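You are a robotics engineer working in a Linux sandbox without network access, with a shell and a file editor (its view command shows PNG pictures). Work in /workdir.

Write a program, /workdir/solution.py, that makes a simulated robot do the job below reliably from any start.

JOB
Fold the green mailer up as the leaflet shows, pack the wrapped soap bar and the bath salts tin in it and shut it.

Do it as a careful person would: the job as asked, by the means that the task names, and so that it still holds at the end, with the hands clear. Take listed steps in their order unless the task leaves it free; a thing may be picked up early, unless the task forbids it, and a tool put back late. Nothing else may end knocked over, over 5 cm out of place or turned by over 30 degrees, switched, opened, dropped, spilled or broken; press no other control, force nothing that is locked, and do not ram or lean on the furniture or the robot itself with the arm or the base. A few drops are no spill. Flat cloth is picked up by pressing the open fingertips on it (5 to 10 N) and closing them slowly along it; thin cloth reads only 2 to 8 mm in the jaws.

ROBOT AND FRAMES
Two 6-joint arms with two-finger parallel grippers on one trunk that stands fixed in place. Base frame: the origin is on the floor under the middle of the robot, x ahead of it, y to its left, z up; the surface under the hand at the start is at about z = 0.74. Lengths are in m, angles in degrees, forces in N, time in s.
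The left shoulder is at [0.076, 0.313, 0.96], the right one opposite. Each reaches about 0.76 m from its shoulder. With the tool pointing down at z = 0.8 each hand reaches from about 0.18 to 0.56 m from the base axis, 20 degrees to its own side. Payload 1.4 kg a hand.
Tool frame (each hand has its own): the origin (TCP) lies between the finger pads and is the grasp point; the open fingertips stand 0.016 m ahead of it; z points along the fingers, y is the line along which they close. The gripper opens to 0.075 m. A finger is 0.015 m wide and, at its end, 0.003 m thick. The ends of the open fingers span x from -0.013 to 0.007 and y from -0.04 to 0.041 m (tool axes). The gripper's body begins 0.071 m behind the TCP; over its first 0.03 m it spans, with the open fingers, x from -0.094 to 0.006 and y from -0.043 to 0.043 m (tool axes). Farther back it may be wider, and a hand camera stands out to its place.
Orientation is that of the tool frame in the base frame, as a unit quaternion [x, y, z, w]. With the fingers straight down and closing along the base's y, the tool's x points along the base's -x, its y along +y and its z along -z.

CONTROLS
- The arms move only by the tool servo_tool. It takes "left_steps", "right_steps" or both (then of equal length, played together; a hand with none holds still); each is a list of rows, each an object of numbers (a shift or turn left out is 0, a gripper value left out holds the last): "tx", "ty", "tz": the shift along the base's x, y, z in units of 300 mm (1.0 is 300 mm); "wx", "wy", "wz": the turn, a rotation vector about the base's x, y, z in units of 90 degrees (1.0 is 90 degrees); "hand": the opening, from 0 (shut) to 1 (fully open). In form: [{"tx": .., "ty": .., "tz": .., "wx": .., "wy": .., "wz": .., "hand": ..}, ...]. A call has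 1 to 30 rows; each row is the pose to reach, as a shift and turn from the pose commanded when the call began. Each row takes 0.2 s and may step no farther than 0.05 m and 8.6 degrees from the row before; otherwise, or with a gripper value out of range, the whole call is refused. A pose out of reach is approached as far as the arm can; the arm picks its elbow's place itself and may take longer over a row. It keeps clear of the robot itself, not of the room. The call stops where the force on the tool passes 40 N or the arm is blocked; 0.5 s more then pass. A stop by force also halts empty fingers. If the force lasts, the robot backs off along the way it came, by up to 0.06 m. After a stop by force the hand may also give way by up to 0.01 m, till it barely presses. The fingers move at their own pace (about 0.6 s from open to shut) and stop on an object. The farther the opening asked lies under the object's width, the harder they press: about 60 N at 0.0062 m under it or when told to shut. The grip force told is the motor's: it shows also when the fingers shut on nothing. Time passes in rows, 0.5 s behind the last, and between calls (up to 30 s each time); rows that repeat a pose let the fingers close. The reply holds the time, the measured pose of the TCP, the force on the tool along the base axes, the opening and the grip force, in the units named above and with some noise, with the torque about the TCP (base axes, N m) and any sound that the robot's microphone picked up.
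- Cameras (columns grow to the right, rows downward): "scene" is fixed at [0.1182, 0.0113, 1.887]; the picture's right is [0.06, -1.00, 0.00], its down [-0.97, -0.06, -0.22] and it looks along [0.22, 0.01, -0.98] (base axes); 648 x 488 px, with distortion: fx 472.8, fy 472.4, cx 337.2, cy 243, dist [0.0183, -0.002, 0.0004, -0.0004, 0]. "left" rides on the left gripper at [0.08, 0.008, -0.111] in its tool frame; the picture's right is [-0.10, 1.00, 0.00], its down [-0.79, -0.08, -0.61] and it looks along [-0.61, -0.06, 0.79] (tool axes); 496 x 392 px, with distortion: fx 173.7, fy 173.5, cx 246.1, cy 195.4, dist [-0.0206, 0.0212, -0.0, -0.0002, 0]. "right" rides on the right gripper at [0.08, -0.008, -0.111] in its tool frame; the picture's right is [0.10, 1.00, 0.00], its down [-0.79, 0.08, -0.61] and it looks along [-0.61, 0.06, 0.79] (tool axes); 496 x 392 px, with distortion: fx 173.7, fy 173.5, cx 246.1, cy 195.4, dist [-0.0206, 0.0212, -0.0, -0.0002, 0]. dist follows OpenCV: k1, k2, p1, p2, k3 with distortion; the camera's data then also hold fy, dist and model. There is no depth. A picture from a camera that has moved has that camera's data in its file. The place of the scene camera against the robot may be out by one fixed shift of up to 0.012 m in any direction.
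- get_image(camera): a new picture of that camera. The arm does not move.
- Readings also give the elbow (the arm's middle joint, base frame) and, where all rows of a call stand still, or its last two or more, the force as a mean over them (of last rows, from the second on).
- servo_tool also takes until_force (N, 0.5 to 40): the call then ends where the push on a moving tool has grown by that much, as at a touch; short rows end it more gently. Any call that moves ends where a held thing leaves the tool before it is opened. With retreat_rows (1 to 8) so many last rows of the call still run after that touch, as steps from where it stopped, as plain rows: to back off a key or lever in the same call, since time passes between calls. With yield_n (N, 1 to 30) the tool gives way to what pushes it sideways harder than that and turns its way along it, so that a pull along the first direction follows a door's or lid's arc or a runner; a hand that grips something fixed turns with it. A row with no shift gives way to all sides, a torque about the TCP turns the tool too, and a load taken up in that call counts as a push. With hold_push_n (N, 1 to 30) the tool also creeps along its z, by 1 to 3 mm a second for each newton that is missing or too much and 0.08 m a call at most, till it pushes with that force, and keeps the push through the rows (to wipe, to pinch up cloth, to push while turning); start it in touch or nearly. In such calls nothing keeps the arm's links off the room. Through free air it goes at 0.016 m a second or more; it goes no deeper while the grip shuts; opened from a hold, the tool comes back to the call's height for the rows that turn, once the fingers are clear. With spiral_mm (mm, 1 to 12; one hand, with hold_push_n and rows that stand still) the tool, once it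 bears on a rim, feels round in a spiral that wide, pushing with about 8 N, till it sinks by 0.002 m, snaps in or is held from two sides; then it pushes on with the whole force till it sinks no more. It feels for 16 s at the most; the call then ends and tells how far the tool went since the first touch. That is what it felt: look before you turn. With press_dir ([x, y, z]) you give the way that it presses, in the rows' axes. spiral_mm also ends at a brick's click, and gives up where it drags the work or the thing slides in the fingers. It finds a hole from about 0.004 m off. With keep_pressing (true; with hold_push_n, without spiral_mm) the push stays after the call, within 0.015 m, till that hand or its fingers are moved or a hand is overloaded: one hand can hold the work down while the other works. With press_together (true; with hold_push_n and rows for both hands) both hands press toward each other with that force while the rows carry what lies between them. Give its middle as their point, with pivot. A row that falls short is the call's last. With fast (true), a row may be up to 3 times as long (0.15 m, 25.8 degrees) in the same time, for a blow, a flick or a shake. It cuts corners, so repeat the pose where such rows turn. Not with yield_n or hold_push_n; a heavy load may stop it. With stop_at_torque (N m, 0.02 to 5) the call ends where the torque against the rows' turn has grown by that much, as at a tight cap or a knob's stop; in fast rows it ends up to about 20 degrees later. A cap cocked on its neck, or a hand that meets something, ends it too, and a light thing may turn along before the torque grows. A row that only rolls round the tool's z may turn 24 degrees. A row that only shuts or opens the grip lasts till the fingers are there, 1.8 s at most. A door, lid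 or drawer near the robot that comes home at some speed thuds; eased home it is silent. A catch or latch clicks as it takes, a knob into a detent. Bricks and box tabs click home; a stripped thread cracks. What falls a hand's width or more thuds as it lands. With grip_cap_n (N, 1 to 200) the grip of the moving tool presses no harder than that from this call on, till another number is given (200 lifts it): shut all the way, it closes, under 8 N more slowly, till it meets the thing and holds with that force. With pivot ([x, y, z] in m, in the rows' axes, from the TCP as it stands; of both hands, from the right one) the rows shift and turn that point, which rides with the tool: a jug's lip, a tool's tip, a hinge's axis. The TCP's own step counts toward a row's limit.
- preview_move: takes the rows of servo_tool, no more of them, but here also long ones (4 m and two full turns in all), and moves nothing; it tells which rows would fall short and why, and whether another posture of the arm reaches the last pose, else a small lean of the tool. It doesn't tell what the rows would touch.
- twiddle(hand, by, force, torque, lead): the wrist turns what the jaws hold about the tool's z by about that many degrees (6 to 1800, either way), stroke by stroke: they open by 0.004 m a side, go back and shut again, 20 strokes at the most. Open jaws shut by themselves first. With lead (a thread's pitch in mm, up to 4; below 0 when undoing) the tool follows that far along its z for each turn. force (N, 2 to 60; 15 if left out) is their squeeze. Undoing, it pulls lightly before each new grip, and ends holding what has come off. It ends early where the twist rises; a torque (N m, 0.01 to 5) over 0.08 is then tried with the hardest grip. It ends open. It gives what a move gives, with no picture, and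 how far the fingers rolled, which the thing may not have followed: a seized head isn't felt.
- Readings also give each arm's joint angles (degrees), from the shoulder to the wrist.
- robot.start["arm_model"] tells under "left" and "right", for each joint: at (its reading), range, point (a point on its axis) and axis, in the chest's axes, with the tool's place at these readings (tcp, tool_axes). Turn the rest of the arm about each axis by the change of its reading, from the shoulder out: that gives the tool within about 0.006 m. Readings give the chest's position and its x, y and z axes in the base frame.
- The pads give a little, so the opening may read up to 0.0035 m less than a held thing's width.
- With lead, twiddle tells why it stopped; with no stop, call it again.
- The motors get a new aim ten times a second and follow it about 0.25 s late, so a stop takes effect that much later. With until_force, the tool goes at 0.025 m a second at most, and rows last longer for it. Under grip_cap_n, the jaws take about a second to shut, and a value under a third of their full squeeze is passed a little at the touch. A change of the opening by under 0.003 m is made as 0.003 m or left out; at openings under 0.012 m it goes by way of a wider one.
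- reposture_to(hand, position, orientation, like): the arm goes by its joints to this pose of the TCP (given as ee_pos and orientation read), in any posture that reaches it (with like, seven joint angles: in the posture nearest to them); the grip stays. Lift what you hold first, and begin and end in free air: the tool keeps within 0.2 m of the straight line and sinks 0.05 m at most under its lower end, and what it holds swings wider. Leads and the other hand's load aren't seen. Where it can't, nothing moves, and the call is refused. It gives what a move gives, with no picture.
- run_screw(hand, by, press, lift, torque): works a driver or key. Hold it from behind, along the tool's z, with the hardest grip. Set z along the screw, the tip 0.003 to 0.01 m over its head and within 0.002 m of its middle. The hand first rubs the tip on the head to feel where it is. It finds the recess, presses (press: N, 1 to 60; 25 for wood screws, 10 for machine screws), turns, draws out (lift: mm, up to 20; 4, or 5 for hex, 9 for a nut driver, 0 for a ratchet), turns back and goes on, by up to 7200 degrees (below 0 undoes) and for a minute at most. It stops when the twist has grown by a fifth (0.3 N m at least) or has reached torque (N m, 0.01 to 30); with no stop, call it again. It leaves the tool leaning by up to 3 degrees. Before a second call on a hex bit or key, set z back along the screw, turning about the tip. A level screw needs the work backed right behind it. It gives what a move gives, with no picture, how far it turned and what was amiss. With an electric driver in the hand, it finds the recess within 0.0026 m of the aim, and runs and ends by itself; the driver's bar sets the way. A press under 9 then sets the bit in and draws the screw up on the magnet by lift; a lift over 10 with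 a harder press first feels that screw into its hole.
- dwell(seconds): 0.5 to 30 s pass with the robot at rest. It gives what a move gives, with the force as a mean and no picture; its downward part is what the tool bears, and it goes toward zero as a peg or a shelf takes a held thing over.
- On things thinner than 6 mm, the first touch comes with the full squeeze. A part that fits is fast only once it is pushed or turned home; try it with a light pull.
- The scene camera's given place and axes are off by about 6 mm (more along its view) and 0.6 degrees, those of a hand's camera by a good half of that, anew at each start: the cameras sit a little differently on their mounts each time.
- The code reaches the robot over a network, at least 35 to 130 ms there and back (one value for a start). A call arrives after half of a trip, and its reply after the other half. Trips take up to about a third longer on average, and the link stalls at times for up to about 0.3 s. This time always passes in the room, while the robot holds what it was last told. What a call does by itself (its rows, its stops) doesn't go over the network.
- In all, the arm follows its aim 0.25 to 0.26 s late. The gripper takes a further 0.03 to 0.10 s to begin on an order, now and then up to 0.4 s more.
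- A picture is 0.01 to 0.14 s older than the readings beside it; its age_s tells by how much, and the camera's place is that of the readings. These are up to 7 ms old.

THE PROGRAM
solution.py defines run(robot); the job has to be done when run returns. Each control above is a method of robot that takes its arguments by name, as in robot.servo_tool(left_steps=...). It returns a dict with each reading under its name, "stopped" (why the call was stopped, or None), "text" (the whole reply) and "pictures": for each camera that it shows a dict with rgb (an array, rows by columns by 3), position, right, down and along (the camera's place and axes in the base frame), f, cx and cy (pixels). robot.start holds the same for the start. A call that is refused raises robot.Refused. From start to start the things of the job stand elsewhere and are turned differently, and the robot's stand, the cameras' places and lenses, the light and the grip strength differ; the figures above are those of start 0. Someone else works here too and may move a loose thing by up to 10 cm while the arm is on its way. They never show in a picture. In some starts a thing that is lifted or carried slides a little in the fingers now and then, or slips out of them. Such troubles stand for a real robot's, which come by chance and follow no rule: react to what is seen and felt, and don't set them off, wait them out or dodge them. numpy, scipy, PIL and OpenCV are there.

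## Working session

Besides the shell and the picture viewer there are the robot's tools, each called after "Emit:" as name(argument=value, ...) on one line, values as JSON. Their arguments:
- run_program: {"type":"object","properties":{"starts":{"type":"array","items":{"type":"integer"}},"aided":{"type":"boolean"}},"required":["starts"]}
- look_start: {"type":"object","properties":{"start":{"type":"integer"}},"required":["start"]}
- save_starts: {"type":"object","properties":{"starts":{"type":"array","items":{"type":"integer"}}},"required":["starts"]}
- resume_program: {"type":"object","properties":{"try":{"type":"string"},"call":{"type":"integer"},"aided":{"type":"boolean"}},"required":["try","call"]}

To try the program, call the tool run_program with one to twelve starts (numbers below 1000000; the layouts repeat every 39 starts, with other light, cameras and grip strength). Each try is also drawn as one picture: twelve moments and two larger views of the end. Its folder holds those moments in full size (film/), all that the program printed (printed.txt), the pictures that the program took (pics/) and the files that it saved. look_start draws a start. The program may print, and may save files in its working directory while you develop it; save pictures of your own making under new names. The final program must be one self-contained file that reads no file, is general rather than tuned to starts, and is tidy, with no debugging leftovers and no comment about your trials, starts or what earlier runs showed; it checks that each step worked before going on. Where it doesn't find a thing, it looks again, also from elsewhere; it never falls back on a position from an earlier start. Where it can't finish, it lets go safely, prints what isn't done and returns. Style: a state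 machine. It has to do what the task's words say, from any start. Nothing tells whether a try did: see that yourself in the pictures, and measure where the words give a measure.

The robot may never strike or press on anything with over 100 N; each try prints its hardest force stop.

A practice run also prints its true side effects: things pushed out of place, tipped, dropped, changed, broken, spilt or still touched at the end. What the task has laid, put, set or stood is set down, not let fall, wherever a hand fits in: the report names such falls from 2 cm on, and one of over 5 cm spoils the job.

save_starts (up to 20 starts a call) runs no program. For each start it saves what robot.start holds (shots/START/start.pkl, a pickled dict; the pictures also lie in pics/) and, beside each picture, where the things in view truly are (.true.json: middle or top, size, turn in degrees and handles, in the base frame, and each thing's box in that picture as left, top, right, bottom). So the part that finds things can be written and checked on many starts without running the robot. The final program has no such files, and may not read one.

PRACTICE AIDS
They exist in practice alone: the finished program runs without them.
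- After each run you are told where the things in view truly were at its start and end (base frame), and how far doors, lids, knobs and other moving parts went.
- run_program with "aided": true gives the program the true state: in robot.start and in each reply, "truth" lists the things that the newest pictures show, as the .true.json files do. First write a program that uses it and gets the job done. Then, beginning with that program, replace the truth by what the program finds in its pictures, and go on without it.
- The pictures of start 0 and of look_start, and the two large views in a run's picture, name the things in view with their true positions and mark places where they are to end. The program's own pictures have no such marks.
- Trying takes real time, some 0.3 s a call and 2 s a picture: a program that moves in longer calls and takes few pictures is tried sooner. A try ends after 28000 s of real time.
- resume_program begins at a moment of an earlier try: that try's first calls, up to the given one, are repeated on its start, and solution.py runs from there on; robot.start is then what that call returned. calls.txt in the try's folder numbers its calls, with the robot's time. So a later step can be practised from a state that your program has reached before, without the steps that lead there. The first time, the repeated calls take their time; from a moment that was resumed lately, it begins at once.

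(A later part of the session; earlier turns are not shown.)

```bash
cd /workdir && ./steps 134 | cut -c1-1300
```

```text
start1 | @0.464,0.15,-66 | !the right hand cannot reach [ 0.516 -0.042  0.845] | @0.464,0.15,-66 | lift front | !the right hand cannot reach [ 0.494 -0.07   0.859] | !the right hand cannot reach [ 0.492 -0.072  0.86 ] | !the right hand cannot reach [ 0.492 -0.072  0.86 ] | !the right hand cannot reach [ 0.492 -0.072  0.86 ] | !the right hand cannot reach [ 0.492 -0.072  0.86 ] | !the right hand cannot reach [ 0.492 -0.072  0.86 ] | !the right hand cannot reach [ 0.492 -0.072  0.86 ] | !the right hand cannot reach [ 0.492 -0.072  0.86 ] | !the right hand cannot reach [ 0.492 -0.072  0.86 ] | !the right hand cannot reach [ 0.492 -0.072  0.86 ] | !the right hand cannot reach [ 0.492 -0.072  0.86 ] | !the right hand cannot reach [ 0.492 -0.072  0.86 ] | !the right hand cannot reach [ 0.492 -0.072  0.86 ] | !the right hand cannot reach [ 0.492 -0.072  0.86 ] | !the right hand cannot reach [ 0.492 -0.072  0.86 ] | t=321.5
start3 | @0.356,0.125,-82 | lift front x2 | lift lid's wing x2 | back | @0.38,0.,-86 | back x2 | @0.38,0.,-86 | front | left ears | left ears | right ears | right ears | lift right flap | roll right | lift left flap | roll left | @0.38,0.,-86 | tuck flap | left wing | right wing | @0.392,0.025,-82 | pack soap | pack tin | crease lid | shut lid | t=1093.9
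start4 | !the tin is not in the fingers | @0.356,0.125,-78 | lift front | !a move was stopped: stopped in row 2 (left hand): the force on | lift front x3 | lift lid's wing x2 | back x2 | @0.368,0.,-94 | front | left ears | left ears | right ears | right ears | lift right flap | roll right | lift left flap | roll left | @0.356,0.,-82 | tuck flap | left wing | right wing x2 | @0.392,0.025,-82 | pack soap | pack tin | crease lid | shut lid | t=1150.8
start5 | @0.356,0.125,-82 | lift front x2 | lift lid's wing x2 | back | @0.38,0.,-86 | back x2 | @0.38,0.1,-94 | front | left ears | left ears | right ears | right ears | lift right flap | @0.356,0.1,-94 | roll right | lift left flap | roll left | @0.332,0.,-90 | tuck flap | left wing | right wing x2 | @0.404,0.05,-90 | right wing x3 | @0.416,0.025,-86 | pack soap | pack tin | @0.416,0.025,-86 | crease lid | shut lid | !a move was stopped: out of reach | shut lid x2 | !a move was stopped: out of reach | !the soap is nowhere to be seen | !the soap is nowhere to be seen | !the soap is nowhere to be seen | !the soap is nowhere to be seen | !the soap is nowhere to be seen | !the soap is nowhere to be seen | !the soap is nowhere to be seen | !the soap is nowhere to be seen | !the soap is nowhere to be seen | !the soap is nowhere to be seen | !the soap is nowhere to be seen | !the soap is nowhere to be seen | !the soap is nowhere to be seen | !the soap is nowhere to be seen | t=1580.8
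start6 | @0.356,0.125,-82 | lift front x5 | lift lid's wing | back | @0.38,0.,-86 | front | left ears | left ears | right ears | right ears | lift right flap | roll right | lift left flap | roll left | @0.38,0.,-82 | tuck flap | left wing | right wing | @0.416,0.025,-86 | pack soap | pack tin | crease lid | shut lid | t=1040.4
start7 | @0.368,0.15,-74 | lift front x3 | lift lid's wing x2 | back | @0.38,0.,-86 | back x2 | @0.392,0.025,-102 | front | left ears | left ears | right ears | right ears | lift right flap | roll right | lift left flap | roll left | @0.38,0.,-90 | tuck flap | left wing | right wing | @0.416,0.025,-86 | pack soap | pack tin | crease lid | shut lid x2 | t=1198.5
```

```bash
cd /workdir && cat rs; for s in 3 4 5 7 6; do echo "== $s"; W=330 C=170 DROP="ear[FB][LR]|outer[LR]|top[LR]|inner[LR]" ./rs runs/134_start$s "STEP fold the back wall up 1" 14 | grep -v PIN | sed '/STEP fold the front/,$d'; done
```

```text
#!/bin/bash
# rs dir from n: rl without the mailer's place on peeks, SEE lines cut to starred or wrong creases
./rl "$1" "$2" 2000 | python3 -c "
import sys,re
for l in sys.stdin:
    l=l.rstrip()
    if ' SEE ' in l:
        h,*t=re.split(r' (?=\w+\*?=)',l); t=[x for x in t if '*' in x or re.search(r'\([-+]([4-9]|\d\d)',x)]
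        l=re.sub(r' off \[[^]]*\]','',h)+' '+' '.join(t)
    else: l=re.sub(r' 0\.\d+,-?0\.\d+,',' y',l)
    if l: print(l[:int('${C:-170}')])
" | head -${3:-60}
== 3
STEP fold the back wall up 1
[185] SEE 0.79 [0.351 0.13] -84.2 err [2.9 0.6 -0.5] 
[187] . astride y-85.0 front=15 wingL=33 | [-107.6 177.2 21.8] err [-1. 11.7 0.5] F [6.7, 5.8, -1.0] w 0.0279
[189] . gripped y-88.0 front=15 back=4 lid=12 wingL=36 | [-99.6 177.4 38.3] err [5.2 4.3 6.1] F [9.0, 4.7, -2.3] w 0.0013
[194] . back over y-90.0 front=15 back=82 lid=30 wingL=22 | [-114. 38.1 101.2] err [50.5 20.5 39.2] F [2.2, 6.7, 16.8] w 0.0018
[203] SEE 0.86 [0.354 0.129] -89.6 err [2.1 0.9 -0.3] back*=40(-0) lid*=5(-0) wingL*=22(+0)
PLACE [0.38 0. 0.741] -86 0 0 room 19 here -8 gap 0.132
 [205] down left box [-191.3 -25.3 0.2] err [-0.3 1.3 -1.8] F [0.1, 1.7, 7.1] w 0.0
 [205] down right box [191.3 -26.9 0.7] err [-1.9 -1.3 -1.3] F [0.6, 0.4, 8.6] w 0.0
 [206] dragged left box [-79. -15.7 0.7] err [-2.9 7.2 -0.5] F [-2.9, 4.7, 9.8] w 0.0
 [208] dragged right box [311.8 5.2 -0.5] err [-2.3 -1.7 -2.2] F [-3.4, 1.9, 7.1] w 0.0
== 4
STEP fold the back wall up 1
[211] SEE 0.92 [0.35 0.115] -81.0 err [0.7 1.9 -0.1] 
[213] . astride y-82.0 front=10 wingL=26 | [-106.8 179.9 15.8] err [1.1 11.2 -5.5] F [4.4, 6.3, 0.8] w 0.0281
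[215] . gripped y-84.0 front=10 back=2 lid=12 wingL=37 | [-98.8 178.1 36.4] err [5.7 3.9 4.3] F [4.5, 2.5, -1.5] w 0.0014
[220] . back over y-87.0 front=10 back=82 lid=34 wingL=22 | [-112. 40.5 98.5] err [51.9 21.7 36.5] F [1.0, 4.1, 17.1] w 0.0024
[229] SEE 0.95 [0.355 0.11] -87.7 err [1.1 1.7 -0.] back*=42(+1) lid*=9 wingL*=36(+1)
STEP fold the back wall up 2
[234] SEE 0.93 [0.356 0.111] -87.9 err [1.6 1.9 -0.1] 
[236] . astride y-87.0 front=10 back=40 lid=9 wingL=34 | [-97.9 135.2 95.7] err [0.5 1.8 0.5] F [-4.6, -1.7, 0.4] w 0.028
[238] . gripped y-87.0 front=10 back=42 lid=8 wingL=34 | [-98.4 136.2 97.6] err [1.6 2.3 2.4] F [0.0, -0.4, -0.5] w 0.0011
== 5
STEP fold the back wall up 1
[160] SEE 0.90 [0.346 0.117] -83.9 err [1.1 2.9 -0.3] 
[162] . astride y-85.0 front=15 wingL=35 | [-105.6 176.6 24.2] err [-1.5 9.6 2.9] F [6.9, 6.4, -0.6] w 0.028
[164] . gripped y-90.0 front=15 back=3 lid=11 wingL=36 | [-96.3 178. 37.2] err [6.1 1. 5.] F [7.3, 2.8, -1.6] w 0.0012
[169] . back over y-92.0 front=15 back=86 lid=27 wingL=20 | [-114.8 40.1 100.2] err [52.3 21.7 38.2] F [1.0, 5.4, 17.5] w 0.0012
[178] SEE 0.91 [0.35 0.115] -90.8 err [1.1 2.9 -0.1] back*=43(+1) lid*=-1 wingL*=25(-0)
PLACE [0.38 0. 0.741] -86 0 0 room 17 here -1 gap 0.12
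 [180] down left box [-190.8 -24.3 -0.4] err [0.7 0.8 -2.4] F [0.3, 0.5, 7.2] w 0.0
 [180] down right box [191.5 -26.3 0.7] err [-1.4 -1.5 -1.3] F [0.8, 1.0, 7.7] w 0.0
 [181] dragged left box [-79.3 -11.1 0.1] err [-3. 5.8 -0.5] F [-2.5, 4.3, 8.3] w 0.0
 [183] dragged right box [306.7 20.6 0.] err [-1. 0.7 -1.7] F [-4.2, 1.9, 7.6] w 0.0
== 7
STEP fold the back wall up 1
[178] SEE 0.90 [0.369 0.139] -75.7 err [1.2 2.1 0.1] 
[180] . astride y-76.0 front=15 wingL=35 | [-104.8 179.3 24.] err [-0. 9.2 2.7] F [3.2, 4.7, -1.5] w 0.0281
[182] . gripped y-81.0 front=15 back=6 lid=10 wingL=35 | [-96.7 179.9 41.] err [7.6 2.8 8.8] F [7.9, 3.8, -2.5] w 0.0011
[187] . back over y-87.0 front=15 back=105 lid=7 wingL=22 | [-106.8 26.3 105.] err [37.2 17.8 43.] F [-2.2, 7.8, 20.0] w 0.0011
[196] SEE 0.91 [0.377 0.132] -85.7 err [1.1 1.4 0.2] back*=56(+1) lid*=-6(-2) wingL*=26(+0)
PLACE [0.38 0. 0.741] -86 0 0 room 17 here -2 gap 0.132
 [198] down left box [-191.5 -24.5 0.7] err [0.4 1.5 -1.3] F [-1.3, 0.3, 8.0] w 0.0
 [198] down right box [189.8 -25.4 -0.2] err [-0.5 0.2 -2.2] F [0.2, 0.2, 8.9] w 0.0
 [199] dragged left box [-76.8 -28.4 1.] err [0.7 5.1 -0.7] F [-3.0, 2.3, 8.3] w 0.0
 [200] dragged right box [309.3 -31.8 -0.5] err [0.4 0.2 -1.3] F [4.5, 1.9, 4.4] w 0.0
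== 6
STEP fold the back wall up 1
[196] SEE 0.94 [0.353 0.119] -83.4 err [0.8 0. -0.1] 
[198] . astride y-85.0 front=18 wingL=33 | [-105. 177.1 22.8] err [-1. 9. 1.5] F [6.8, 6.3, -0.4] w 0.0281
[200] . gripped y-89.0 front=18 back=6 lid=9 wingL=35 | [-95.1 177.6 38.9] err [5.7 -0.1 6.7] F [7.8, 1.5, -1.8] w 0.0012
[205] . back over y-95.0 front=18 back=159 lid=-62 wingL=24 | [-109.4 2.1 73.9] err [14.9 12.4 11.6] F [0.0, 8.3, 9.9] w 0.0009
[214] SEE 0.94 [0.361 0.109] -93.5 err [1.7 -0.2 -0.2] back*=93(+2) lid*=-33(-2) wingL*=18(-0)
PLACE [0.38 0. 0.741] -86 8 8 room 17 here 2 gap 0.113
 [216] down left box [-190.6 -26.7 0.3] err [-1.6 0.7 -1.7] F [2.1, 1.1, 9.0] w 0.0
 [216] down right box [190.5 -26.2 1.2] err [-1.2 -0.5 -0.8] F [-0.2, 0.8, 8.1] w 0.0003
 [217] dragged left box [-84.9 -28.5 0.4] err [-2.3 7.1 -0.9] F [-3.2, 5.3, 9.1] w 0.0
 [219] dragged right box [303.1 22.5 -0.1] err [-1.9 -3. -2.4] F [-3.9, 1.3, 7.7] w 0.0003Exception ignored on flushing sys.stdout:
BrokenPipeError: [Errno 32] Broken pipe
Traceback (most recent call last):
  File "<string>", line 9, in <module>
    if l: print(l[:int('170')])
          ~~~~~^^^^^^^^^^^^^^^^
BrokenPipeError: [Errno 32] Broken pipe
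Exception ignored on flushing sys.stdout:
BrokenPipeError: [Errno 32] Broken pipe
Exception ignored on flushing sys.stdout:
BrokenPipeError: [Errno 32] Broken pipe
```

```bash
cd /workdir && cat tmp/crop.py | head -30; cat pic; ./pic runs/134_start3 187 189 194; ls runs/134_start3/pics | head -3
```

```text
"""crop.py dir cols scale x0 y0 x1 y1 call... : brightened crops side by side in tmp/m.png"""
import cv2,subprocess,numpy as np,sys
d,cols,sc=sys.argv[1],int(sys.argv[2]),float(sys.argv[3]); x0,y0,x1,y1=map(int,sys.argv[4:8])
fs=subprocess.check_output(['/workdir/pic',d,*sys.argv[8:]],text=True).split(); ims=[]
for f,c in zip(fs,sys.argv[8:]):
    im=cv2.imread(f)[y0:y1,x0:x1]; im=np.clip(255*(im/255.)**0.65,0,255).astype(np.uint8)
    im=cv2.resize(im,None,fx=sc,fy=sc,interpolation=cv2.INTER_CUBIC); cv2.putText(im,c,(4,16),0,0.55,(0,0,255),2); ims.append(im)
while len(ims)%cols: ims.append(0*ims[0])
cv2.imwrite('/workdir/tmp/m.png',np.vstack([np.hstack(ims[i:i+cols]) for i in range(0,len(ims),cols)]))
#!/usr/bin/env python3
"""pic dir call... : the pictures taken at these calls"""
import sys,glob
d=sys.argv[1]; calls=[int(l.split()[0]) for l in open(d+'/calls.txt') if 'get_image' in l]
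P=sorted((f for f in glob.glob(d+'/pics/*.png') if not f.split('/')[-1].startswith('000')),key=lambda f:int(f.split('/')[-1].split('_')[0]))
calls=calls[len(calls)-len(P):]
print(*[P[calls.index(int(c))] for c in sys.argv[2:]])
runs/134_start3/pics/214_left.png runs/134_start3/pics/216_left.png runs/134_start3/pics/222_left.png
000_left.json
000_left.png
000_right.json
```

```bash
cd /workdir && python3 tmp/crop.py runs/134_start3 3 1.1 40 40 460 392 183 187 189 && cp tmp/m.png tmp/m1.png && python3 tmp/crop.py runs/134_start6 3 1.1 40 40 460 392 194 198 200 && python3 -c "
import cv2,numpy as np
cv2.imwrite('tmp/m.png',np.vstack([cv2.imread('tmp/m1.png'),cv2.imread('tmp/m.png')]))"; diff <(sed -n '/def fold_back_wall/,/def fold_front_wall/p' old/src_130/i_walls.py) <(sed -n '/def fold_back_wall/,/def fold_front_wall/p' src/i_walls.py)
```

```text
6c6,7
<         low = min(steep, lid + 6)
---
>         start, edge = key(back, steep, wing, 0.032, out=75), self.box.at(-135.5, 179, 0, 'wingL')
>         entry = [Key(edge + self.box.way(*by, 'lid') / 1000, start.pose.R, 0.032, speed=0.06) for by in ((-22, 0, 5), (12, 0, 3))]
8,11c9,10
<         def nearing(angle, grip, out=0.0, **more):
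<             early = key(back, steep, wing, grip, out=out, **more)
<             early.pose.t += key(back, angle, wing).pose.t - key(back, steep, wing).pose.t
<             return early
---
>         def nearing(share, grip, **more):
>             return Key(key(back, lid + share * (steep - lid), wing).pose.t, start.pose.R, grip, **more)
13,15c12
<         entry = nearing(low, 0.028, 45, speed=0.08)
<         entry.pose.t += self.box.at(-144, 180, -2, 'wingL') - self.box.folded(wingL=wing).at(-144, 180, 0, 'wingL')
<         self.go(LEFT, [nearing(steep, 0.028, 75), entry, nearing(low, 0.028, speed=0.05)])
---
>         self.go(LEFT, [start, *entry, nearing(0.5, 0.028, speed=0.04)])
17,18c14,15
<         self.go(LEFT, [nearing(low + (steep - low) * k, grip, speed=0.02, wait=wait)
<                        for k, grip, wait in ((0.1, 0.016, 2), (0.5, 0.007, 0), (1, 0.0, 5))], squeeze=60)
---
>         self.go(LEFT, [nearing(share, grip, speed=0.02, wait=wait)
>                        for share, grip, wait in ((0.55, 0.016, 2), (0.7, 0.007, 0), (1, 0.0, 5))], squeeze=60)
```

View /workdir/tmp/m.png

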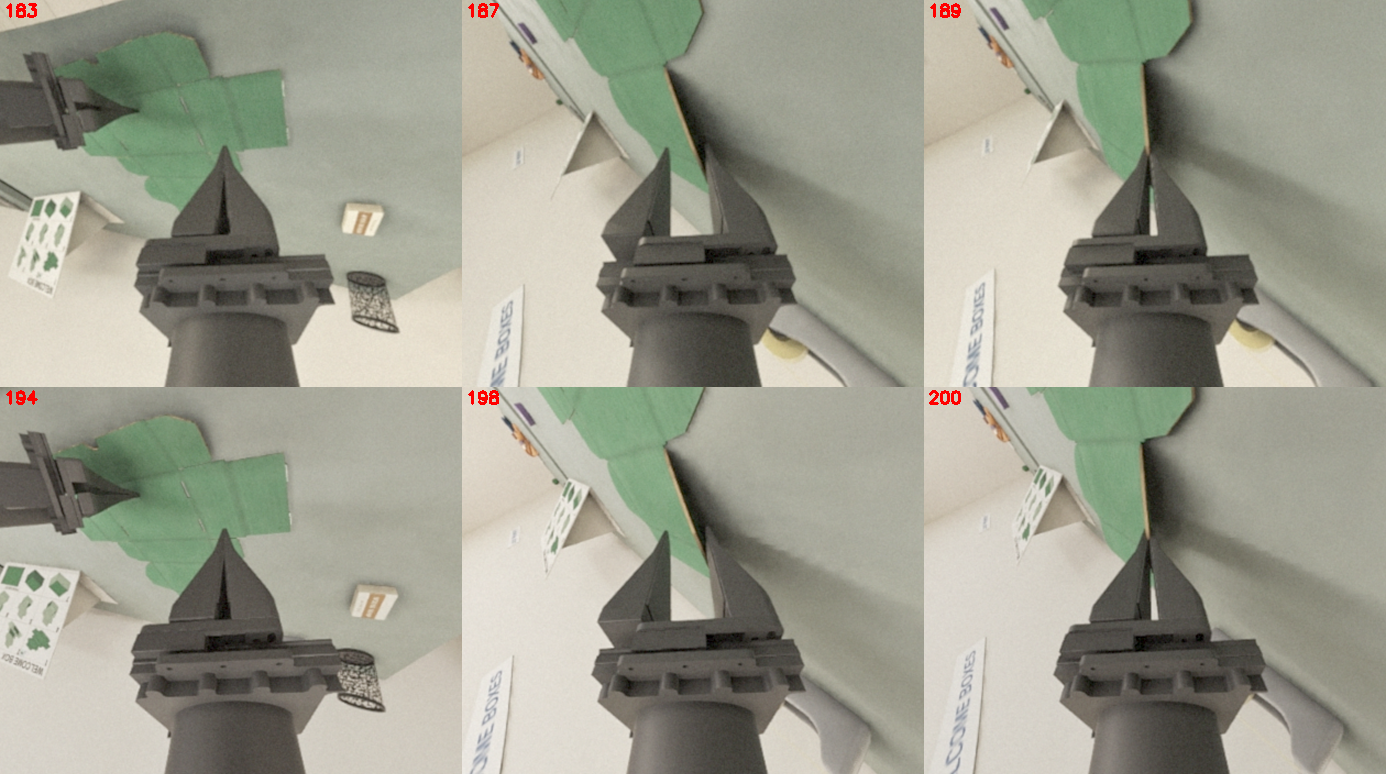

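```bash
cd /workdir && for d in $(ls -d runs/1[0-3]*_start* | sort); do grep -q "astride" $d/log.txt 2>/dev/null || continue; echo "$d"; W=330 C=150 DROP="ear[FB][LR]|outer[LR]|top[LR]|inner[LR]|front" ./rs $d "." 2000 2>/dev/null | grep "astride\|gripped y\|back over" | grep -v tuck | head -6; done | tail -64 | head -44
```

```text
[215] . back over y-92.0 back=93 lid=20 wingL=23 | [-110. 33.1 105.8] err [46. 15.7 43.8] F [0.5, 5.8, 20.0] w 0.0019
[246] . astride y-87.0 back=41 lid=-1 wingL=27 | [-100.7 177.4 11.8] err [-2. 4.8 -2.1] F [5.5, 1.9, -2.7] w 0.0319
[248] . gripped y-87.0 back=41 lid=-1 wingL=27 | [-97.2 171.2 27.5] err [-0.8 1.3 -4.7] F [9.4, 1.3, -1.8] w 0.0
[253] . back over y-87.0 back=111 lid=2 wingL=59 | [-101.3 -9.8 84.5] err [-7.1 2.2 -12.6] F [-0.2, -2.5, -3.4] w 0.0
runs/121_start15
[172] . astride y-88.0 wingL=23 | [-107.5 178.8 13.7] err [-0.8 11.6 -0.2] F [6.2, 6.4, -1.4] w 0.0321
[174] . gripped y-91.0 back=4 lid=12 wingL=36 | [-96.9 178. 37.2] err [6.1 1.3 5.] F [3.9, 0.7, -1.2] w 0.0013
[179] . back over y-94.0 back=89 lid=23 wingL=24 | [-107.9 31.2 105.7] err [44.9 10.9 43.7] F [1.2, 5.1, 18.4] w 0.0023
[210] . astride y-87.0 back=39 lid=-1 wingL=22 | [-96.5 178.1 9.9] err [-1.1 0.6 -4.] F [8.5, 1.2, -2.6] w 0.032
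[212] . gripped y-87.0 back=39 lid=-1 wingL=22 | [-96.9 172. 29.1] err [0.1 1.1 -3.] F [8.8, 1.1, -2.0] w 0.0
[216] . back over y-87.0 back=112 lid=3 wingL=59 | [-101.2 -11.5 83.] err [-8.5 2.1 -13.2] F [-0.5, -1.5, -2.8] w 0.0
runs/121_start2
[175] . astride y-89.0 wingL=18 | [-110.5 177.8 10.9] err [-2.2 14.5 -3.1] F [-9.2, 4.2, 2.3] w 0.032
[177] . gripped y-93.0 back=4 lid=9 wingL=37 | [-98.2 177. 36.] err [5. 2.5 3.8] F [11.7, 0.9, -1.7] w 0.0013
[239] . astride y-89.0 back=56 lid=-16 wingL=22 | [-97.2 180.3 13.3] err [1.1 1.4 -0.7] F [1.5, 0.7, 2.6] w 0.032
[241] . gripped y-89.0 back=56 lid=-16 wingL=22 | [-95.3 171. 29.4] err [-0.8 -0.6 -2.7] F [10.8, -0.2, -2.4] w 0.0
[245] . back over y-89.0 back=137 lid=-17 wingL=22 | [-101.9 -13.9 83.8] err [-11.1 2.8 -12.8] F [-1.3, -0.9, -4.3] w 0.0
runs/121_start8
[181] . astride y-72.0 wingL=22 | [-104.5 183.3 14.7] err [1.1 9.5 0.8] F [4.8, 7.2, -1.2] w 0.0322
[183] . gripped y-74.0 back=4 lid=11 wingL=36 | [-98.3 180.7 38.5] err [7.6 5.1 6.4] F [6.4, 3.8, -1.5] w 0.0012
[188] . back over y-77.0 back=77 lid=41 wingL=27 | [-110.7 39.9 98.7] err [47.3 28.7 36.7] F [1.8, 5.5, 16.1] w 0.0038
[224] . astride y-85.0 back=37 lid=16 wingL=24 | [-100.1 179.1 11.4] err [-0.4 4.2 -2.5] F [9.3, 2.4, -2.1] w 0.0319
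[226] . gripped y-85.0 back=37 lid=16 wingL=24 | [-96.5 172.4 28.1] err [0.5 0.7 -4.1] F [6.9, -0.1, -2.0] w 0.0
[229] . back over y-85.0 back=95 lid=23 wingL=69 | [-101.9 -11.1 80.9] err [-7.5 2.6 -12.9] F [0.2, -1.5, -2.4] w 0.0
runs/125_start2
[175] . astride y-91.0 wingL=2 | [-115.6 183.6 10.5] err [3.9 20. -5.6] F [-8.0, 4.2, 2.4] w 0.0283
[177] . gripped y-94.0 wingL=19 | [-97.4 173.5 26.8] err [1.5 1.6 -5.3] F [6.8, 0.5, -2.8] w 0.0
[215] . astride y-92.0 wingL=20 | [-110.7 180.7 10.5] err [1.5 14.9 -4.9] F [-10.4, 2.2, 1.7] w 0.0281
[217] . gripped y-95.0 back=5 lid=9 wingL=36 | [-96.4 178.3 37.] err [6.4 0.7 5.1] F [11.7, 0.1, -0.6] w 0.0013
[222] . back over y-98.0 back=153 lid=-56 wingL=20 | [-109.1 0.7 77.1] err [13. 10.8 10.3] F [-3.4, 10.8, 13.6] w 0.0011
runs/130_start2
astride clicks 0.3 back=88.5.7.3.3.5.5 tilt 0 | [85.5 -8.6 21.6] err [-0.8 -1.4 -0.4] F [-1.1, -0.1, 1.9] w 0.0283
runs/134_start3
[187] . astride y-85.0 wingL=33 | [-107.6 177.2 21.8] err [-1. 11.7 0.5] F [6.7, 5.8, -1.0] w 0.0279
[189] . gripped y-88.0 back=4 lid=12 wingL=36 | [-99.6 177.4 38.3] err [5.2 4.3 6.1] F [9.0, 4.7, -2.3] w 0.0013
[194] . back over y-90.0 back=82 lid=30 wingL=22 | [-114. 38.1 101.2] err [50.5 20.5 39.2] F [2.2, 6.7, 16.8] w 0.0018
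[230] . astride y-87.0 back=36 lid=3 wingL=22 | [-100.5 151.4 80.3] err [0.8 2.7 0.2] F [-7.7, 0.4, 1.7] w 0.0279
[232] . gripped y-87.0 back=36 lid=3 wingL=22 | [-100.1 150.4 79.6] err [-0.2 2.3 -0.5] F [6.7, 1.7, 0.1] w 0.0011
[236] . back over y-87.0 back=163 lid=-67 wingL=8 | [-100.7 -10.6 80.4] err [2.4 2.1 15.3] F [-1.3, 8.6, 11.3] w 0.0011
runs/134_start4
[213] . astride y-82.0 wingL=26 | [-106.8 179.9 15.8] err [1.1 11.2 -5.5] F [4.4, 6.3, 0.8] w 0.0281
[215] . gripped y-84.0 back=2 lid=12 wingL=37 | [-98.8 178.1 36.4] err [5.7 3.9 4.3] F [4.5, 2.5, -1.5] w 0.0014
[220] . back over y-87.0 back=82 lid=34 wingL=22 | [-112. 40.5 98.5] err [51.9 21.7 36.5] F [1.0, 4.1, 17.1] w 0.0024
[236] . astride y-87.0 back=40 lid=9 wingL=34 | [-97.9 135.2 95.7] err [0.5 1.8 0.5] F [-4.6, -1.7, 0.4] w 0.028
```

```bash
cd /workdir && for s in 1 3 4 5 6 7; do echo "== $s"; W=330 C=170 DROP="ear[FB][LR]|outer[LR]" ./rs runs/134_start$s "." 3000 2>/dev/null | grep -A2 "STEP lift\|TEXT.*stopped" | grep "STEP\|tipped\|stopped" | sed -E 's/STEP lift the //; s/\[[0-9]+\] \. tipped y[-0-9.]*//; s/(front|back|lid|wingL|top[LR]|inner[LR])=(8[0-9]|9[0-9]|-[234][0-9]) //g; s/the force on the tool passed its limit//; s/\(the readings.*//' | paste -sd' ' | sed -E 's/ (front wall|lid.s wing|right flap|left flap) /\n\1 /g' | cut -c1-190; done
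```

```text
== 1
front wall 1  front=10 | [-44.5 -78.9 8.1] err [-1.6 -1.3 -11.9] F [-1.3, 0.3, 13.0] w 0.0367
== 3
front wall 1  front=2 | [-45.1 -74.1 11.] err [2.7 0.4 -9.] F [-3.2, 1.4, 11.4] w 0.0383
front wall 2  front=41 | [-46.7 -80. 17.9] err [-3.3 1.3 -2.1] F [-3.7, 0.4, 15.1] w 0.0574
lid's wing 1   | [-97.4 176.7 8.6] err [-6.4 8.6 -15.3] F [-6.1, 5.5, 12.1] w 0.0312
lid's wing 2  wingL=50 | [-97.6 178.8 15.6] err [-4.2 9.1 -8.4] F [-2.4, 4.6, 15.0] w 0.0493
right flap 1  topR=-2 innerR=10 wingL=16 | [171.4 -35.5 10.5] err [1.4 4.3 -9.8] F [-1.3, -1.2, 11.4] w 0.0306
left flap 1  innerL=40 wingL=16 | [-179.3 -36.7 18.4] err [0.2 3.6 -1.9] F [-0.8, 4.2, 14.7] w 0.0574
== 4
 TEXT 52 stopped in row 7 (right hand): the held thing left the tool
front wall 1  TEXT 116 stopped in row 2 (left hand):  at 40 N  TROUBLE a move was stopped: stopped in row 2 (left hand):  at 40 N 
front wall 2   | [-45.9 -72.2 9.] err [4.5 1.6 -11.] F [-2.3, 0.8, 13.1] w 0.0377
front wall 3  front=10 | [-47.4 -72.5 12.6] err [4. 3.1 -7.4] F [-3.0, 2.7, 15.4] w 0.05
lid's wing 1  wingL=17 | [-91.7 178.5 9.2] err [-4.1 3. -14.8] F [-6.3, 6.1, 10.7] w 0.0308
lid's wing 2  wingL=73 | [-95.2 178.9 18.7] err [-4.2 6.6 -5.3] F [-0.8, 1.5, 15.4] w 0.041
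right flap 1  topR=1 innerR=40 wingL=24 | [180. -36.6 17.9] err [0.2 -4.3 -2.3] F [-2.5, -3.9, 14.2] w 0.058
left flap 1  innerL=41 wingL=24 | [-179.9 -37.8 17.] err [-0.6 4.2 -3.3] F [-4.1, 4.9, 14.3] w 0.0586
== 5
front wall 1  front=2 | [-45.4 -73.1 10.6] err [3.7 0.8 -9.4] F [-2.6, 1.6, 12.4] w 0.0396
front wall 2  front=41 | [-47.1 -80.7 16.9] err [-4. 1.6 -3.1] F [-4.1, -0.1, 14.4] w 0.0568
lid's wing 1   | [-98.5 184.9 11.] err [1.7 10.7 -13.] F [3.6, 2.5, 11.1] w 0.0304
lid's wing 2  wingL=55 | [-101.5 183.1 21.5] err [-0.2 13.5 -2.5] F [-1.8, 5.9, 15.4] w 0.04
right flap 1  innerR=40 wingL=18 | [179.8 -37.1 19.] err [-0.2 -4.1 -1.3] F [-3.7, -5.1, 14.5] w 0.058
left flap 1  topL=1 innerL=40 wingL=18 | [-178.8 -36. 17.7] err [1.2 3. -2.6] F [-0.3, 3.2, 13.8] w 0.058
== 6
front wall 1  front=3 | [-45.3 -74.5 11.7] err [2.4 0.6 -8.3] F [-3.3, 1.0, 11.8] w 0.0418
front wall 2  front=3 | [-44.1 -71.7 7.9] err [5.3 -0.3 -12.1] F [-1.3, 0.9, 13.1] w 0.0296
front wall 3  front=3 | [-46.6 -74.2 10.8] err [2.5 1.8 -9.2] F [-1.7, 1.0, 14.5] w 0.0391
front wall 4  front=6 | [-45.3 -73.9 10.6] err [2.9 0.7 -9.4] F [-2.2, 0.4, 12.3] w 0.0371
front wall 5  front=46 | [-47.3 -80.3 17.8] err [-3.7 1.8 -2.2] F [-3.7, 0.3, 15.6] w 0.0571
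lid's wing 1  wingL=50 | [-96.7 178.9 18.4] err [-4.1 8.2 -5.5] F [-5.6, 5.3, 13.0] w 0.0467
right flap 1  topR=0 innerR=40 wingL=18 | [178. -36.4 19.2] err [0.8 -2.3 -1.] F [-2.5, -3.4, 14.4] w 0.0577  TEXT 358 stopped in row 6 (left hand):  at 40 N 
left flap 1  innerL=40 wingL=18 | [-178.8 -36.6 18.3] err [0.2 3.2 -2.] F [-1.0, 2.7, 13.7] w 0.058  TEXT 407 stopped in row 10 (right hand):  at 40 N 
== 7
front wall 1  front=2 | [-44.6 -71.7 11.5] err [5.1 1. -8.5] F [-3.1, 0.0, 12.7] w 0.0389
front wall 2  front=5 | [-44.5 -72.7 11.1] err [4.1 0.6 -8.9] F [-3.9, 2.2, 14.2] w 0.04
front wall 3  front=42 | [-46.3 -78.4 17.9] err [-1.8 0.9 -2.1] F [-3.8, 0.0, 17.3] w 0.0577
lid's wing 1   | [-96.1 178.5 10.1] err [-5.5 6.8 -13.9] F [-6.0, 5.1, 12.3] w 0.0289
lid's wing 2  wingL=55 | [-99.5 178.1 19.9] err [-6.6 10.1 -4.1] F [-4.5, 5.1, 15.1] w 0.0451
right flap 1  innerR=41 wingL=18 | [178.8 -38.1 19.] err [-1.5 -2.9 -1.2] F [-3.3, -4.2, 14.2] w 0.0588  TEXT 370 stopped in row 4 (left hand):  at 40 N   TEXT 377 stopped in row 2 (left han
left flap 1  topL=0 innerL=40 wingL=18 | [-178.4 -36.1 18.9] err [1.4 2.5 -1.3] F [-2.0, 4.3, 14.7] w 0.0573
```

```bash
cd /workdir && W=420 C=200 DROP="ear[FB][LR]|outer[LR]|top[LR]|inner[LR]|front|back" ./rs runs/134_start7 "STEP fold the tuck" 200 2>/dev/null | grep -v "PIN\|hover\|packed" | sed -E 's/ F \[[^]]*\]//' | cut -c1-150 | head -60
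```

```text
STEP fold the tuck flap 1
[456] SEE 0.81 [0.379 -0.002] -90.3 err [0.2 -1.6 -0.2] 
[459] . tuck gripped y-91.0 tilt 1 lid=-30 tuck=-4 wingL=17 | [-56.1 124.1 171.9] err [-6.4 -1.8 2.2] w 0.0011
[461] . tuck over y-91.0 lid=-42 tuck=108 wingL=17 | [-56.5 113.5 150.9] err [-1.3 -1.5 4.1] w 0.0011
[470] SEE 0.82 [0.38 -0.002] -90.6 err [0.4 -1.5 0.3] tuck*=57(+1)
STEP fold the left wing 1
[473] . swept y-91.0 lid=-36 tuck=56 wingL=103 | [-81.7 80.2 115.6] err [2. 0.8 1.5] w 0.0559
[475] . under y-91.0 lid=-39 tuck=56 wingL=140 | [-57.3 83.3 109.2] err [-1.3 1.3 -0.2] w 0.034
[477] . pinched y-91.0 lid=-37 tuck=56 wingL=160 | [-51.9 87.8 105.7] err [-0.5 2.6 -0.8] w 0.0215
[486] SEE 0.83 [0.379 -0.003] -90.7 err [-0.2 -2.2 0.2] wingL*=94(-1)
STEP fold the right wing 1
[494] SEE 0.78 [0.381 0.003] -91.3 err [1.4 3.1 -0.4] 
[497] . swept y-91.0 tilt 1 lid=1 tuck=56 wingR=18 wingL=95 | [83.4 83. 113.7] err [1.7 -2.5 1.] w 0.0555
[499] . under y-91.0 tilt 1 lid=1 tuck=56 wingR=12 wingL=95 | [57. 90.6 110.3] err [3.3 -1.1 2.7] w 0.0344
[501] . pinched y-91.0 lid=-3 tuck=56 wingR=10 wingL=95 | [49.9 95.1 107.4] err [4.2 -0.7 2.8] w 0.0222
[510] SEE 0.54 [0.381 0.002] -91.4 err [1.6 2.5 -0.5] lid=-22(-14) tuck=63(+7) wingR*=85(+76)
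PLACE [0.416 0.025 0.741] -86 3 3 room 12 here -2 gap 0.045
[519] SEE 0.61 [0.417 0.022] -86.1 err [0.4 1. -0.1] lid=-20(-11) tuck=63(+7) wingR=95(+87)
[523] SEE 0.76 [0.416 0.019] -86.3 err [-0.6 -1.5 -0.3] wingR=107(+98) wingL=90(-5)
STEP pack the soap 1
[536] SEE 0.81 [0.417 0.02] -86.8 err [-0.7 -1.4 0.1] wingR=112(+103)
STEP pack the tin 1
[549] SEE 0.78 [0.417 0.02] -86.8 err [-0.5 -1.6 -0.1] wingR=114(+105)
STEP crease the lid 1
[552] . behind y-87.0 lid=-17 tuck=61 wingR=9 wingL=95 | [30.3 109.6 138.3] err [-2.1 -2.4 -5.] w 0.0
[554] . 52 y-88.0 lid=49 tuck=61 wingR=6 wingL=95 | [25.5 -1.8 114.7] err [4.5 2.8 -3.7] w 0.0
[556] . alone y-88.0 lid=49 tuck=61 wingR=6 wingL=95 | [25.7 -1.9 114.4] err [4.4 2.6 -4.] w 0.0
[558] . 74 y-88.0 lid=69 tuck=61 wingR=-8 wingL=95 | [26.8 -11.4 88.4] err [6.3 1.5 0.8] w 0.0
[567] SEE 0.78 [0.415 0.02] -87.9 err [-1.3 -0.3 0.1] lid*=42(+1) wingR=113(+115)
STEP shut the lid 1
[570] . at tuck y-88.0 lid=41 tuck=61 wingR=-2 wingL=95 | [1. -36.5 154.7] err [0.1 -1. -3.1] w 0.0462
[572] . bent y-88.0 lid=50 tuck=114 wingR=-2 wingL=95 | [-0.6 -17.6 111.6] err [-1.7 0.6 -0.5] w 0.0462
[574] . entered y-88.0 lid=62 tuck=127 wingR=-4 wingL=95 | [-0.3 -14.4 83.5] err [11.2 0.7 3.4] w 0.0459
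[577] . opened y-89.0 lid=81 tuck=98 wingR=-17 wingL=95 | [2.2 -44.1 64.9] err [-0.6 -2.2 -5.3] w 0.0725
[579] . down y-89.0 lid=89 tuck=90 wingR=-22 wingL=95 | [2. -43.3 56.2] err [2. -2. 0.9] w 0.0722
[590] SEE 0.85 [0.405 0.019] -89.2 err [-0.2 0.2 -0.3] lid*=86(+0) tuck*=89(-4) wingR=114(+132)
STEP shut the lid 2
[593] . at tuck lid=91 tuck=88 wingR=-21 wingL=95 | [-9. -34.7 60.] err [11.8 9.2 22.] w 0.0462
[595] . bent lid=87 tuck=92 wingR=-18 wingL=95 | [0.8 -8.9 114.5] err [7. -0.7 2.4] w 0.0462
[597] . entered lid=88 tuck=92 wingR=-18 wingL=95 | [5.3 -15.7 78.4] err [10.1 -5.1 -1.6] w 0.0462
[599] . opened lid=90 tuck=90 wingR=-20 wingL=95 | [7.8 -47.6 60.7] err [-4.1 -7.9 -9.5] w 0.0722
[601] . down lid=91 tuck=88 wingR=-24 wingL=95 | [7.2 -46.9 56.9] err [-1.6 -7.2 1.5] w 0.0718
[612] SEE 0.83 [0.408 0.031] -94.2 err [0.7 0.2 -0.3] lid*=89(+1) tuck*=88(-4) wingR=114(+132)
```

```bash
cd /workdir && for s in 3 4 5 6; do echo "== $s"; W=420 C=200 DROP="ear[FB][LR]|outer[LR]|top[LR]|inner[LR]|front|back" ./rs runs/134_start$s "STEP fold the left wing" 200 2>/dev/null | sed '/STEP pack/,$d' | grep -v "PIN\|hover\|packed\|under" | sed -E 's/ F \[[^]]*\]//; s/ w 0.*//; s/ tuck=[0-9]+//; s/ y-[0-9.]+//' | grep -v "SEE [^*]*$" | cut -c1-130; done
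```

```text
== 3
STEP fold the left wing 1
[448] . swept lid=-35 wingL=99 | [-83.5 77.1 117.3] err [-0.1 2.5 2.8]
[452] . pinched lid=-38 wingL=159 | [-54.2 89.2 108.2] err [1.7 4.9 1.]
[461] SEE 0.91 [0.379 0.001] -89.2 err [2.3 -1.4 0.2] wingL*=93(-1)
STEP fold the right wing 1
[472] . swept lid=-27 wingR=98 wingL=94 | [84.7 83.6 114.5] err [2.6 -3.7 1.7]
[476] . pinched lid=-41 wingR=156 wingL=94 | [52.8 91.2 105.2] err [0.6 -3.4 0.6]
[485] SEE 0.86 [0.379 0.004] -89.4 err [0.9 1.8 -0.1] wingR*=93(+1)
PLACE [0.392 0.025 0.741] -82 3 3 room 11 here -1 gap 0.033
== 4
STEP fold the left wing 1
[490] . swept lid=-42 wingL=101 | [-82.6 82.4 112.5] err [-1.6 1.4 1.1]
[494] . pinched lid=-43 wingL=161 | [-53. 93.4 102.5] err [-0.1 3.7 -0.3]
[503] SEE 0.91 [0.357 -0.] -82.0 err [0.4 -1.3 -0.3] wingL*=96(+1)
STEP fold the right wing 1
[514] . swept tilt 1 lid=-6 wingR=24 wingL=95 | [86.8 87.7 107.] err [3.2 -5.5 -3.5]
[518] . pinched lid=-6 wingR=12 wingL=95 | [50. 96. 102.2] err [1.9 -0.4 0.6]
[527] SEE 0.71 [0.358 0.003] -81.4 err [0. -0.1 0.2] lid=-18(-4) wingR*=16(+7) wingL=78(-17)
STEP fold the right wing 2
[530] . swept lid=-5 wingR=113 wingL=95 | [81.9 62.3 121.4] err [2.3 -0.6 2.9]
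[534] . pinched lid=-18 wingR=160 | [52.5 72.7 116.6] err [1. -3. 2.]
[543] SEE 0.90 [0.357 0.005] -81.0 err [-0.4 1.7 0.7] wingR*=94(-1)
PLACE [0.392 0.025 0.741] -82 3 3 room 11 here 3 gap 0.04
== 5
STEP fold the left wing 1
[482] . swept lid=-37 wingL=102 | [-83.9 85. 114.5] err [2.7 2.9 2.3]
[486] . pinched lid=-42 wingL=160 | [-52.2 92.5 105.2] err [0.7 2.9 1.4]
[495] SEE 0.86 [0.334 -0.002] -90.3 err [-0.5 -1. 0.4] wingL*=95(-0)
STEP fold the right wing 1
[506] . swept tilt 1 lid=-3 wingR=17 wingL=95 | [83.3 86.9 114.] err [3.9 -2.4 2.2]
[510] . pinched tilt 1 lid=-5 wingR=10 wingL=95 | [50.8 94.4 106.] err [2.1 -1.4 2.6]
[519] SEE 0.62 [0.335 -0.001] -90.5 err [-0.2 1.6 0.2] lid=-21(-11) wingR*=27(+19) wingL=77(-17)
STEP fold the right wing 2
[522] . swept tilt 1 lid=11 wingR=26 wingL=95 | [87.7 72.5 121.2] err [9.3 -6.8 3.]
[526] . pinched lid=12 wingR=21 wingL=95 | [51.5 77.4 116.3] err [2.5 -2.2 2.6]
[535] SEE 0.83 [0.333 -0.001] -91.7 err [-0.4 1.3 -0.] wingR*=14(+1)
PLACE [0.404 0.05 0.741] -90 0 0 room 10 here -3 gap 0.088
STEP fold the right wing 3
[557] . swept lid=1 wingR=97 wingL=94 | [82.9 40.4 118.6] err [-0.3 -2. 2.1]
[561] . pinched wingR=160 wingL=94 | [53. 56.2 117.6] err [2.8 -3.7 0.7]
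[570] SEE 0.86 [0.402 0.049] -89.9 err [-0.5 2.5 -0.2] wingR*=95(+0)
PLACE [0.416 0.025 0.741] -86 3 3 room 12 here 6 gap 0.03
== 6
STEP fold the left wing 1
[439] . swept lid=-32 wingL=98 | [-83.5 75.7 115.8] err [-1.8 2.5 1.4]
[443] . pinched lid=-36 wingL=160 | [-51.7 87. 107.2] err [-0.7 2.4 0.2]
[452] SEE 0.85 [0.378 0.006] -87.0 err [0.7 -0.5 -0.7] wingL*=96(+1)
STEP fold the right wing 1
[463] . swept lid=-29 wingR=100 | [83.9 80.6 117.2] err [1.4 -2.9 3.6]
[467] . pinched lid=-37 wingR=160 | [53.2 90.5 106.5] err [1.4 -3.8 0.7]
[476] SEE 0.86 [0.379 0.008] -86.7 err [0.9 1.3 -0.4] wingR*=94(-0)
PLACE [0.416 0.025 0.741] -86 3 3 room 12 here 2 gap 0.041
```

```bash
cd /workdir && W=420 C=220 DROP="ear[FB][LR]|outer[LR]|top[LR]|inner[LR]|front|back" ./rs runs/134_start5 "STEP pack the soap" 44 2>/dev/null | grep -v "PIN" | sed -E 's/ F \[[^]]*\]//' | cut -c1-200 | head -40
```

```text
STEP pack the soap 1
hover soap 0.77 [-0.0015 -0.0015 0. 0. 0. 0.]
packed soap 0.52 [-0.0108 0.0264 -0.001]
[595] SEE 0.93 [0.445 0.04] -103.1 err [0.7 2.4 -0.5] 
STEP pack the tin 1
hover tin 0.8 [-0.0015 0. 0. 0. 0. 0.]
packed tin 0.45 [0.037 0.0044 -0.001]
[607] SEE 0.92 [0.447 0.039] -102.6 err [0.8 1.7 -0.1] 
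PLACE [0.416 0.025 0.741] -86 1 1 room 12 here -90 gap 0.06
[614] SEE 0.93 [0.419 0.024] -86.0 err [0.5 0.5 -0.] 
[618] SEE 0.94 [0.419 0.024] -86.1 err [0. 0.9 -0.2] 
STEP crease the lid 1
[621] . behind y-87.0 lid=-7 tuck=50 wingR=90 wingL=94 | [28.9 91.3 149.5] err [-0.9 -0.9 -3.] w 0.0
[623] . 52 y-87.0 lid=51 tuck=50 wingR=90 wingL=94 | [24.7 -2.2 113.1] err [4. 3.5 -5.3] w 0.0
[625] . alone y-87.0 lid=51 tuck=50 wingR=90 wingL=94 | [25. -2. 113.2] err [4.2 3.3 -5.2] w 0.0
[627] . 74 y-87.0 lid=71 tuck=50 wingR=90 wingL=94 | [24.9 -13.3 86.8] err [4.3 3.4 -0.8] w 0.0
[636] SEE 0.92 [0.418 0.024] -86.1 err [-0.6 0. -0.5] lid*=43(+1)
STEP shut the lid 1
[639] . at tuck y-87.0 lid=42 tuck=50 wingR=90 wingL=94 | [1.8 -37.7 160.8] err [-0.6 -1.8 -1.7] w 0.0456
[641] . bent y-88.0 lid=51 tuck=112 wingR=90 wingL=94 | [1.2 -17.6 111.] err [-1.6 -1.3 -1.1] w 0.0456
 TEXT 642 right hand out of reach, approached as far as the arm can: row 7 (row 7: the arm would meet the other arm; short by 0.008 m and 5.0 degrees)
TROUBLE a move was stopped: out of reach
[659] SEE 0.90 [0.449 0.025] -90.4 err [0.6 -0.8 0.3] lid*=43(+1) tuck*=64(-3)
STEP shut the lid 2
[662] . at tuck y-91.0 lid=42 tuck=67 wingR=90 wingL=94 | [1.9 -38. 150.7] err [0.4 -1.9 -1.9] w 0.0464
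[664] . bent y-91.0 lid=48 tuck=118 wingR=90 wingL=94 | [0.8 -18.9 114.5] err [-3. -0.8 2.4] w 0.0464
 TEXT 665 right hand out of reach, approached as far as the arm can: row 5 (row 5: the arm would meet the other arm; short by 0.004 m and 3.0 degrees)
TROUBLE a move was stopped: out of reach
[682] SEE 0.86 [0.473 0.027] -88.2 err [0.1 0.1 -0.5] lid*=44(+2) tuck*=68(-2)
TROUBLE the soap is nowhere to be seen
[708] SEE 0.79 [0.472 0.028] -88.0 err [-0.9 1. -0.1] 
TROUBLE the soap is nowhere to be seen
[734] SEE 0.80 [0.472 0.028] -88.0 err [-0.8 0.9 -0.1] 
TROUBLE the soap is nowhere to be seen
[760] SEE 0.76 [0.471 0.027] -88.0 err [-1.1 0.5 -0.1] wingR=94(+4)
TROUBLE the soap is nowhere to be seen
[786] SEE 0.72 [0.472 0.027] -87.9 err [-0.8 0.1 -0.] wingR=94(+4)
TROUBLE the soap is nowhere to be seen
[812] SEE 0.73 [0.471 0.027] -87.9 err [-1.2 0.5 -0.1] wingR=94(+4)
TROUBLE the soap is nowhere to be seen
```

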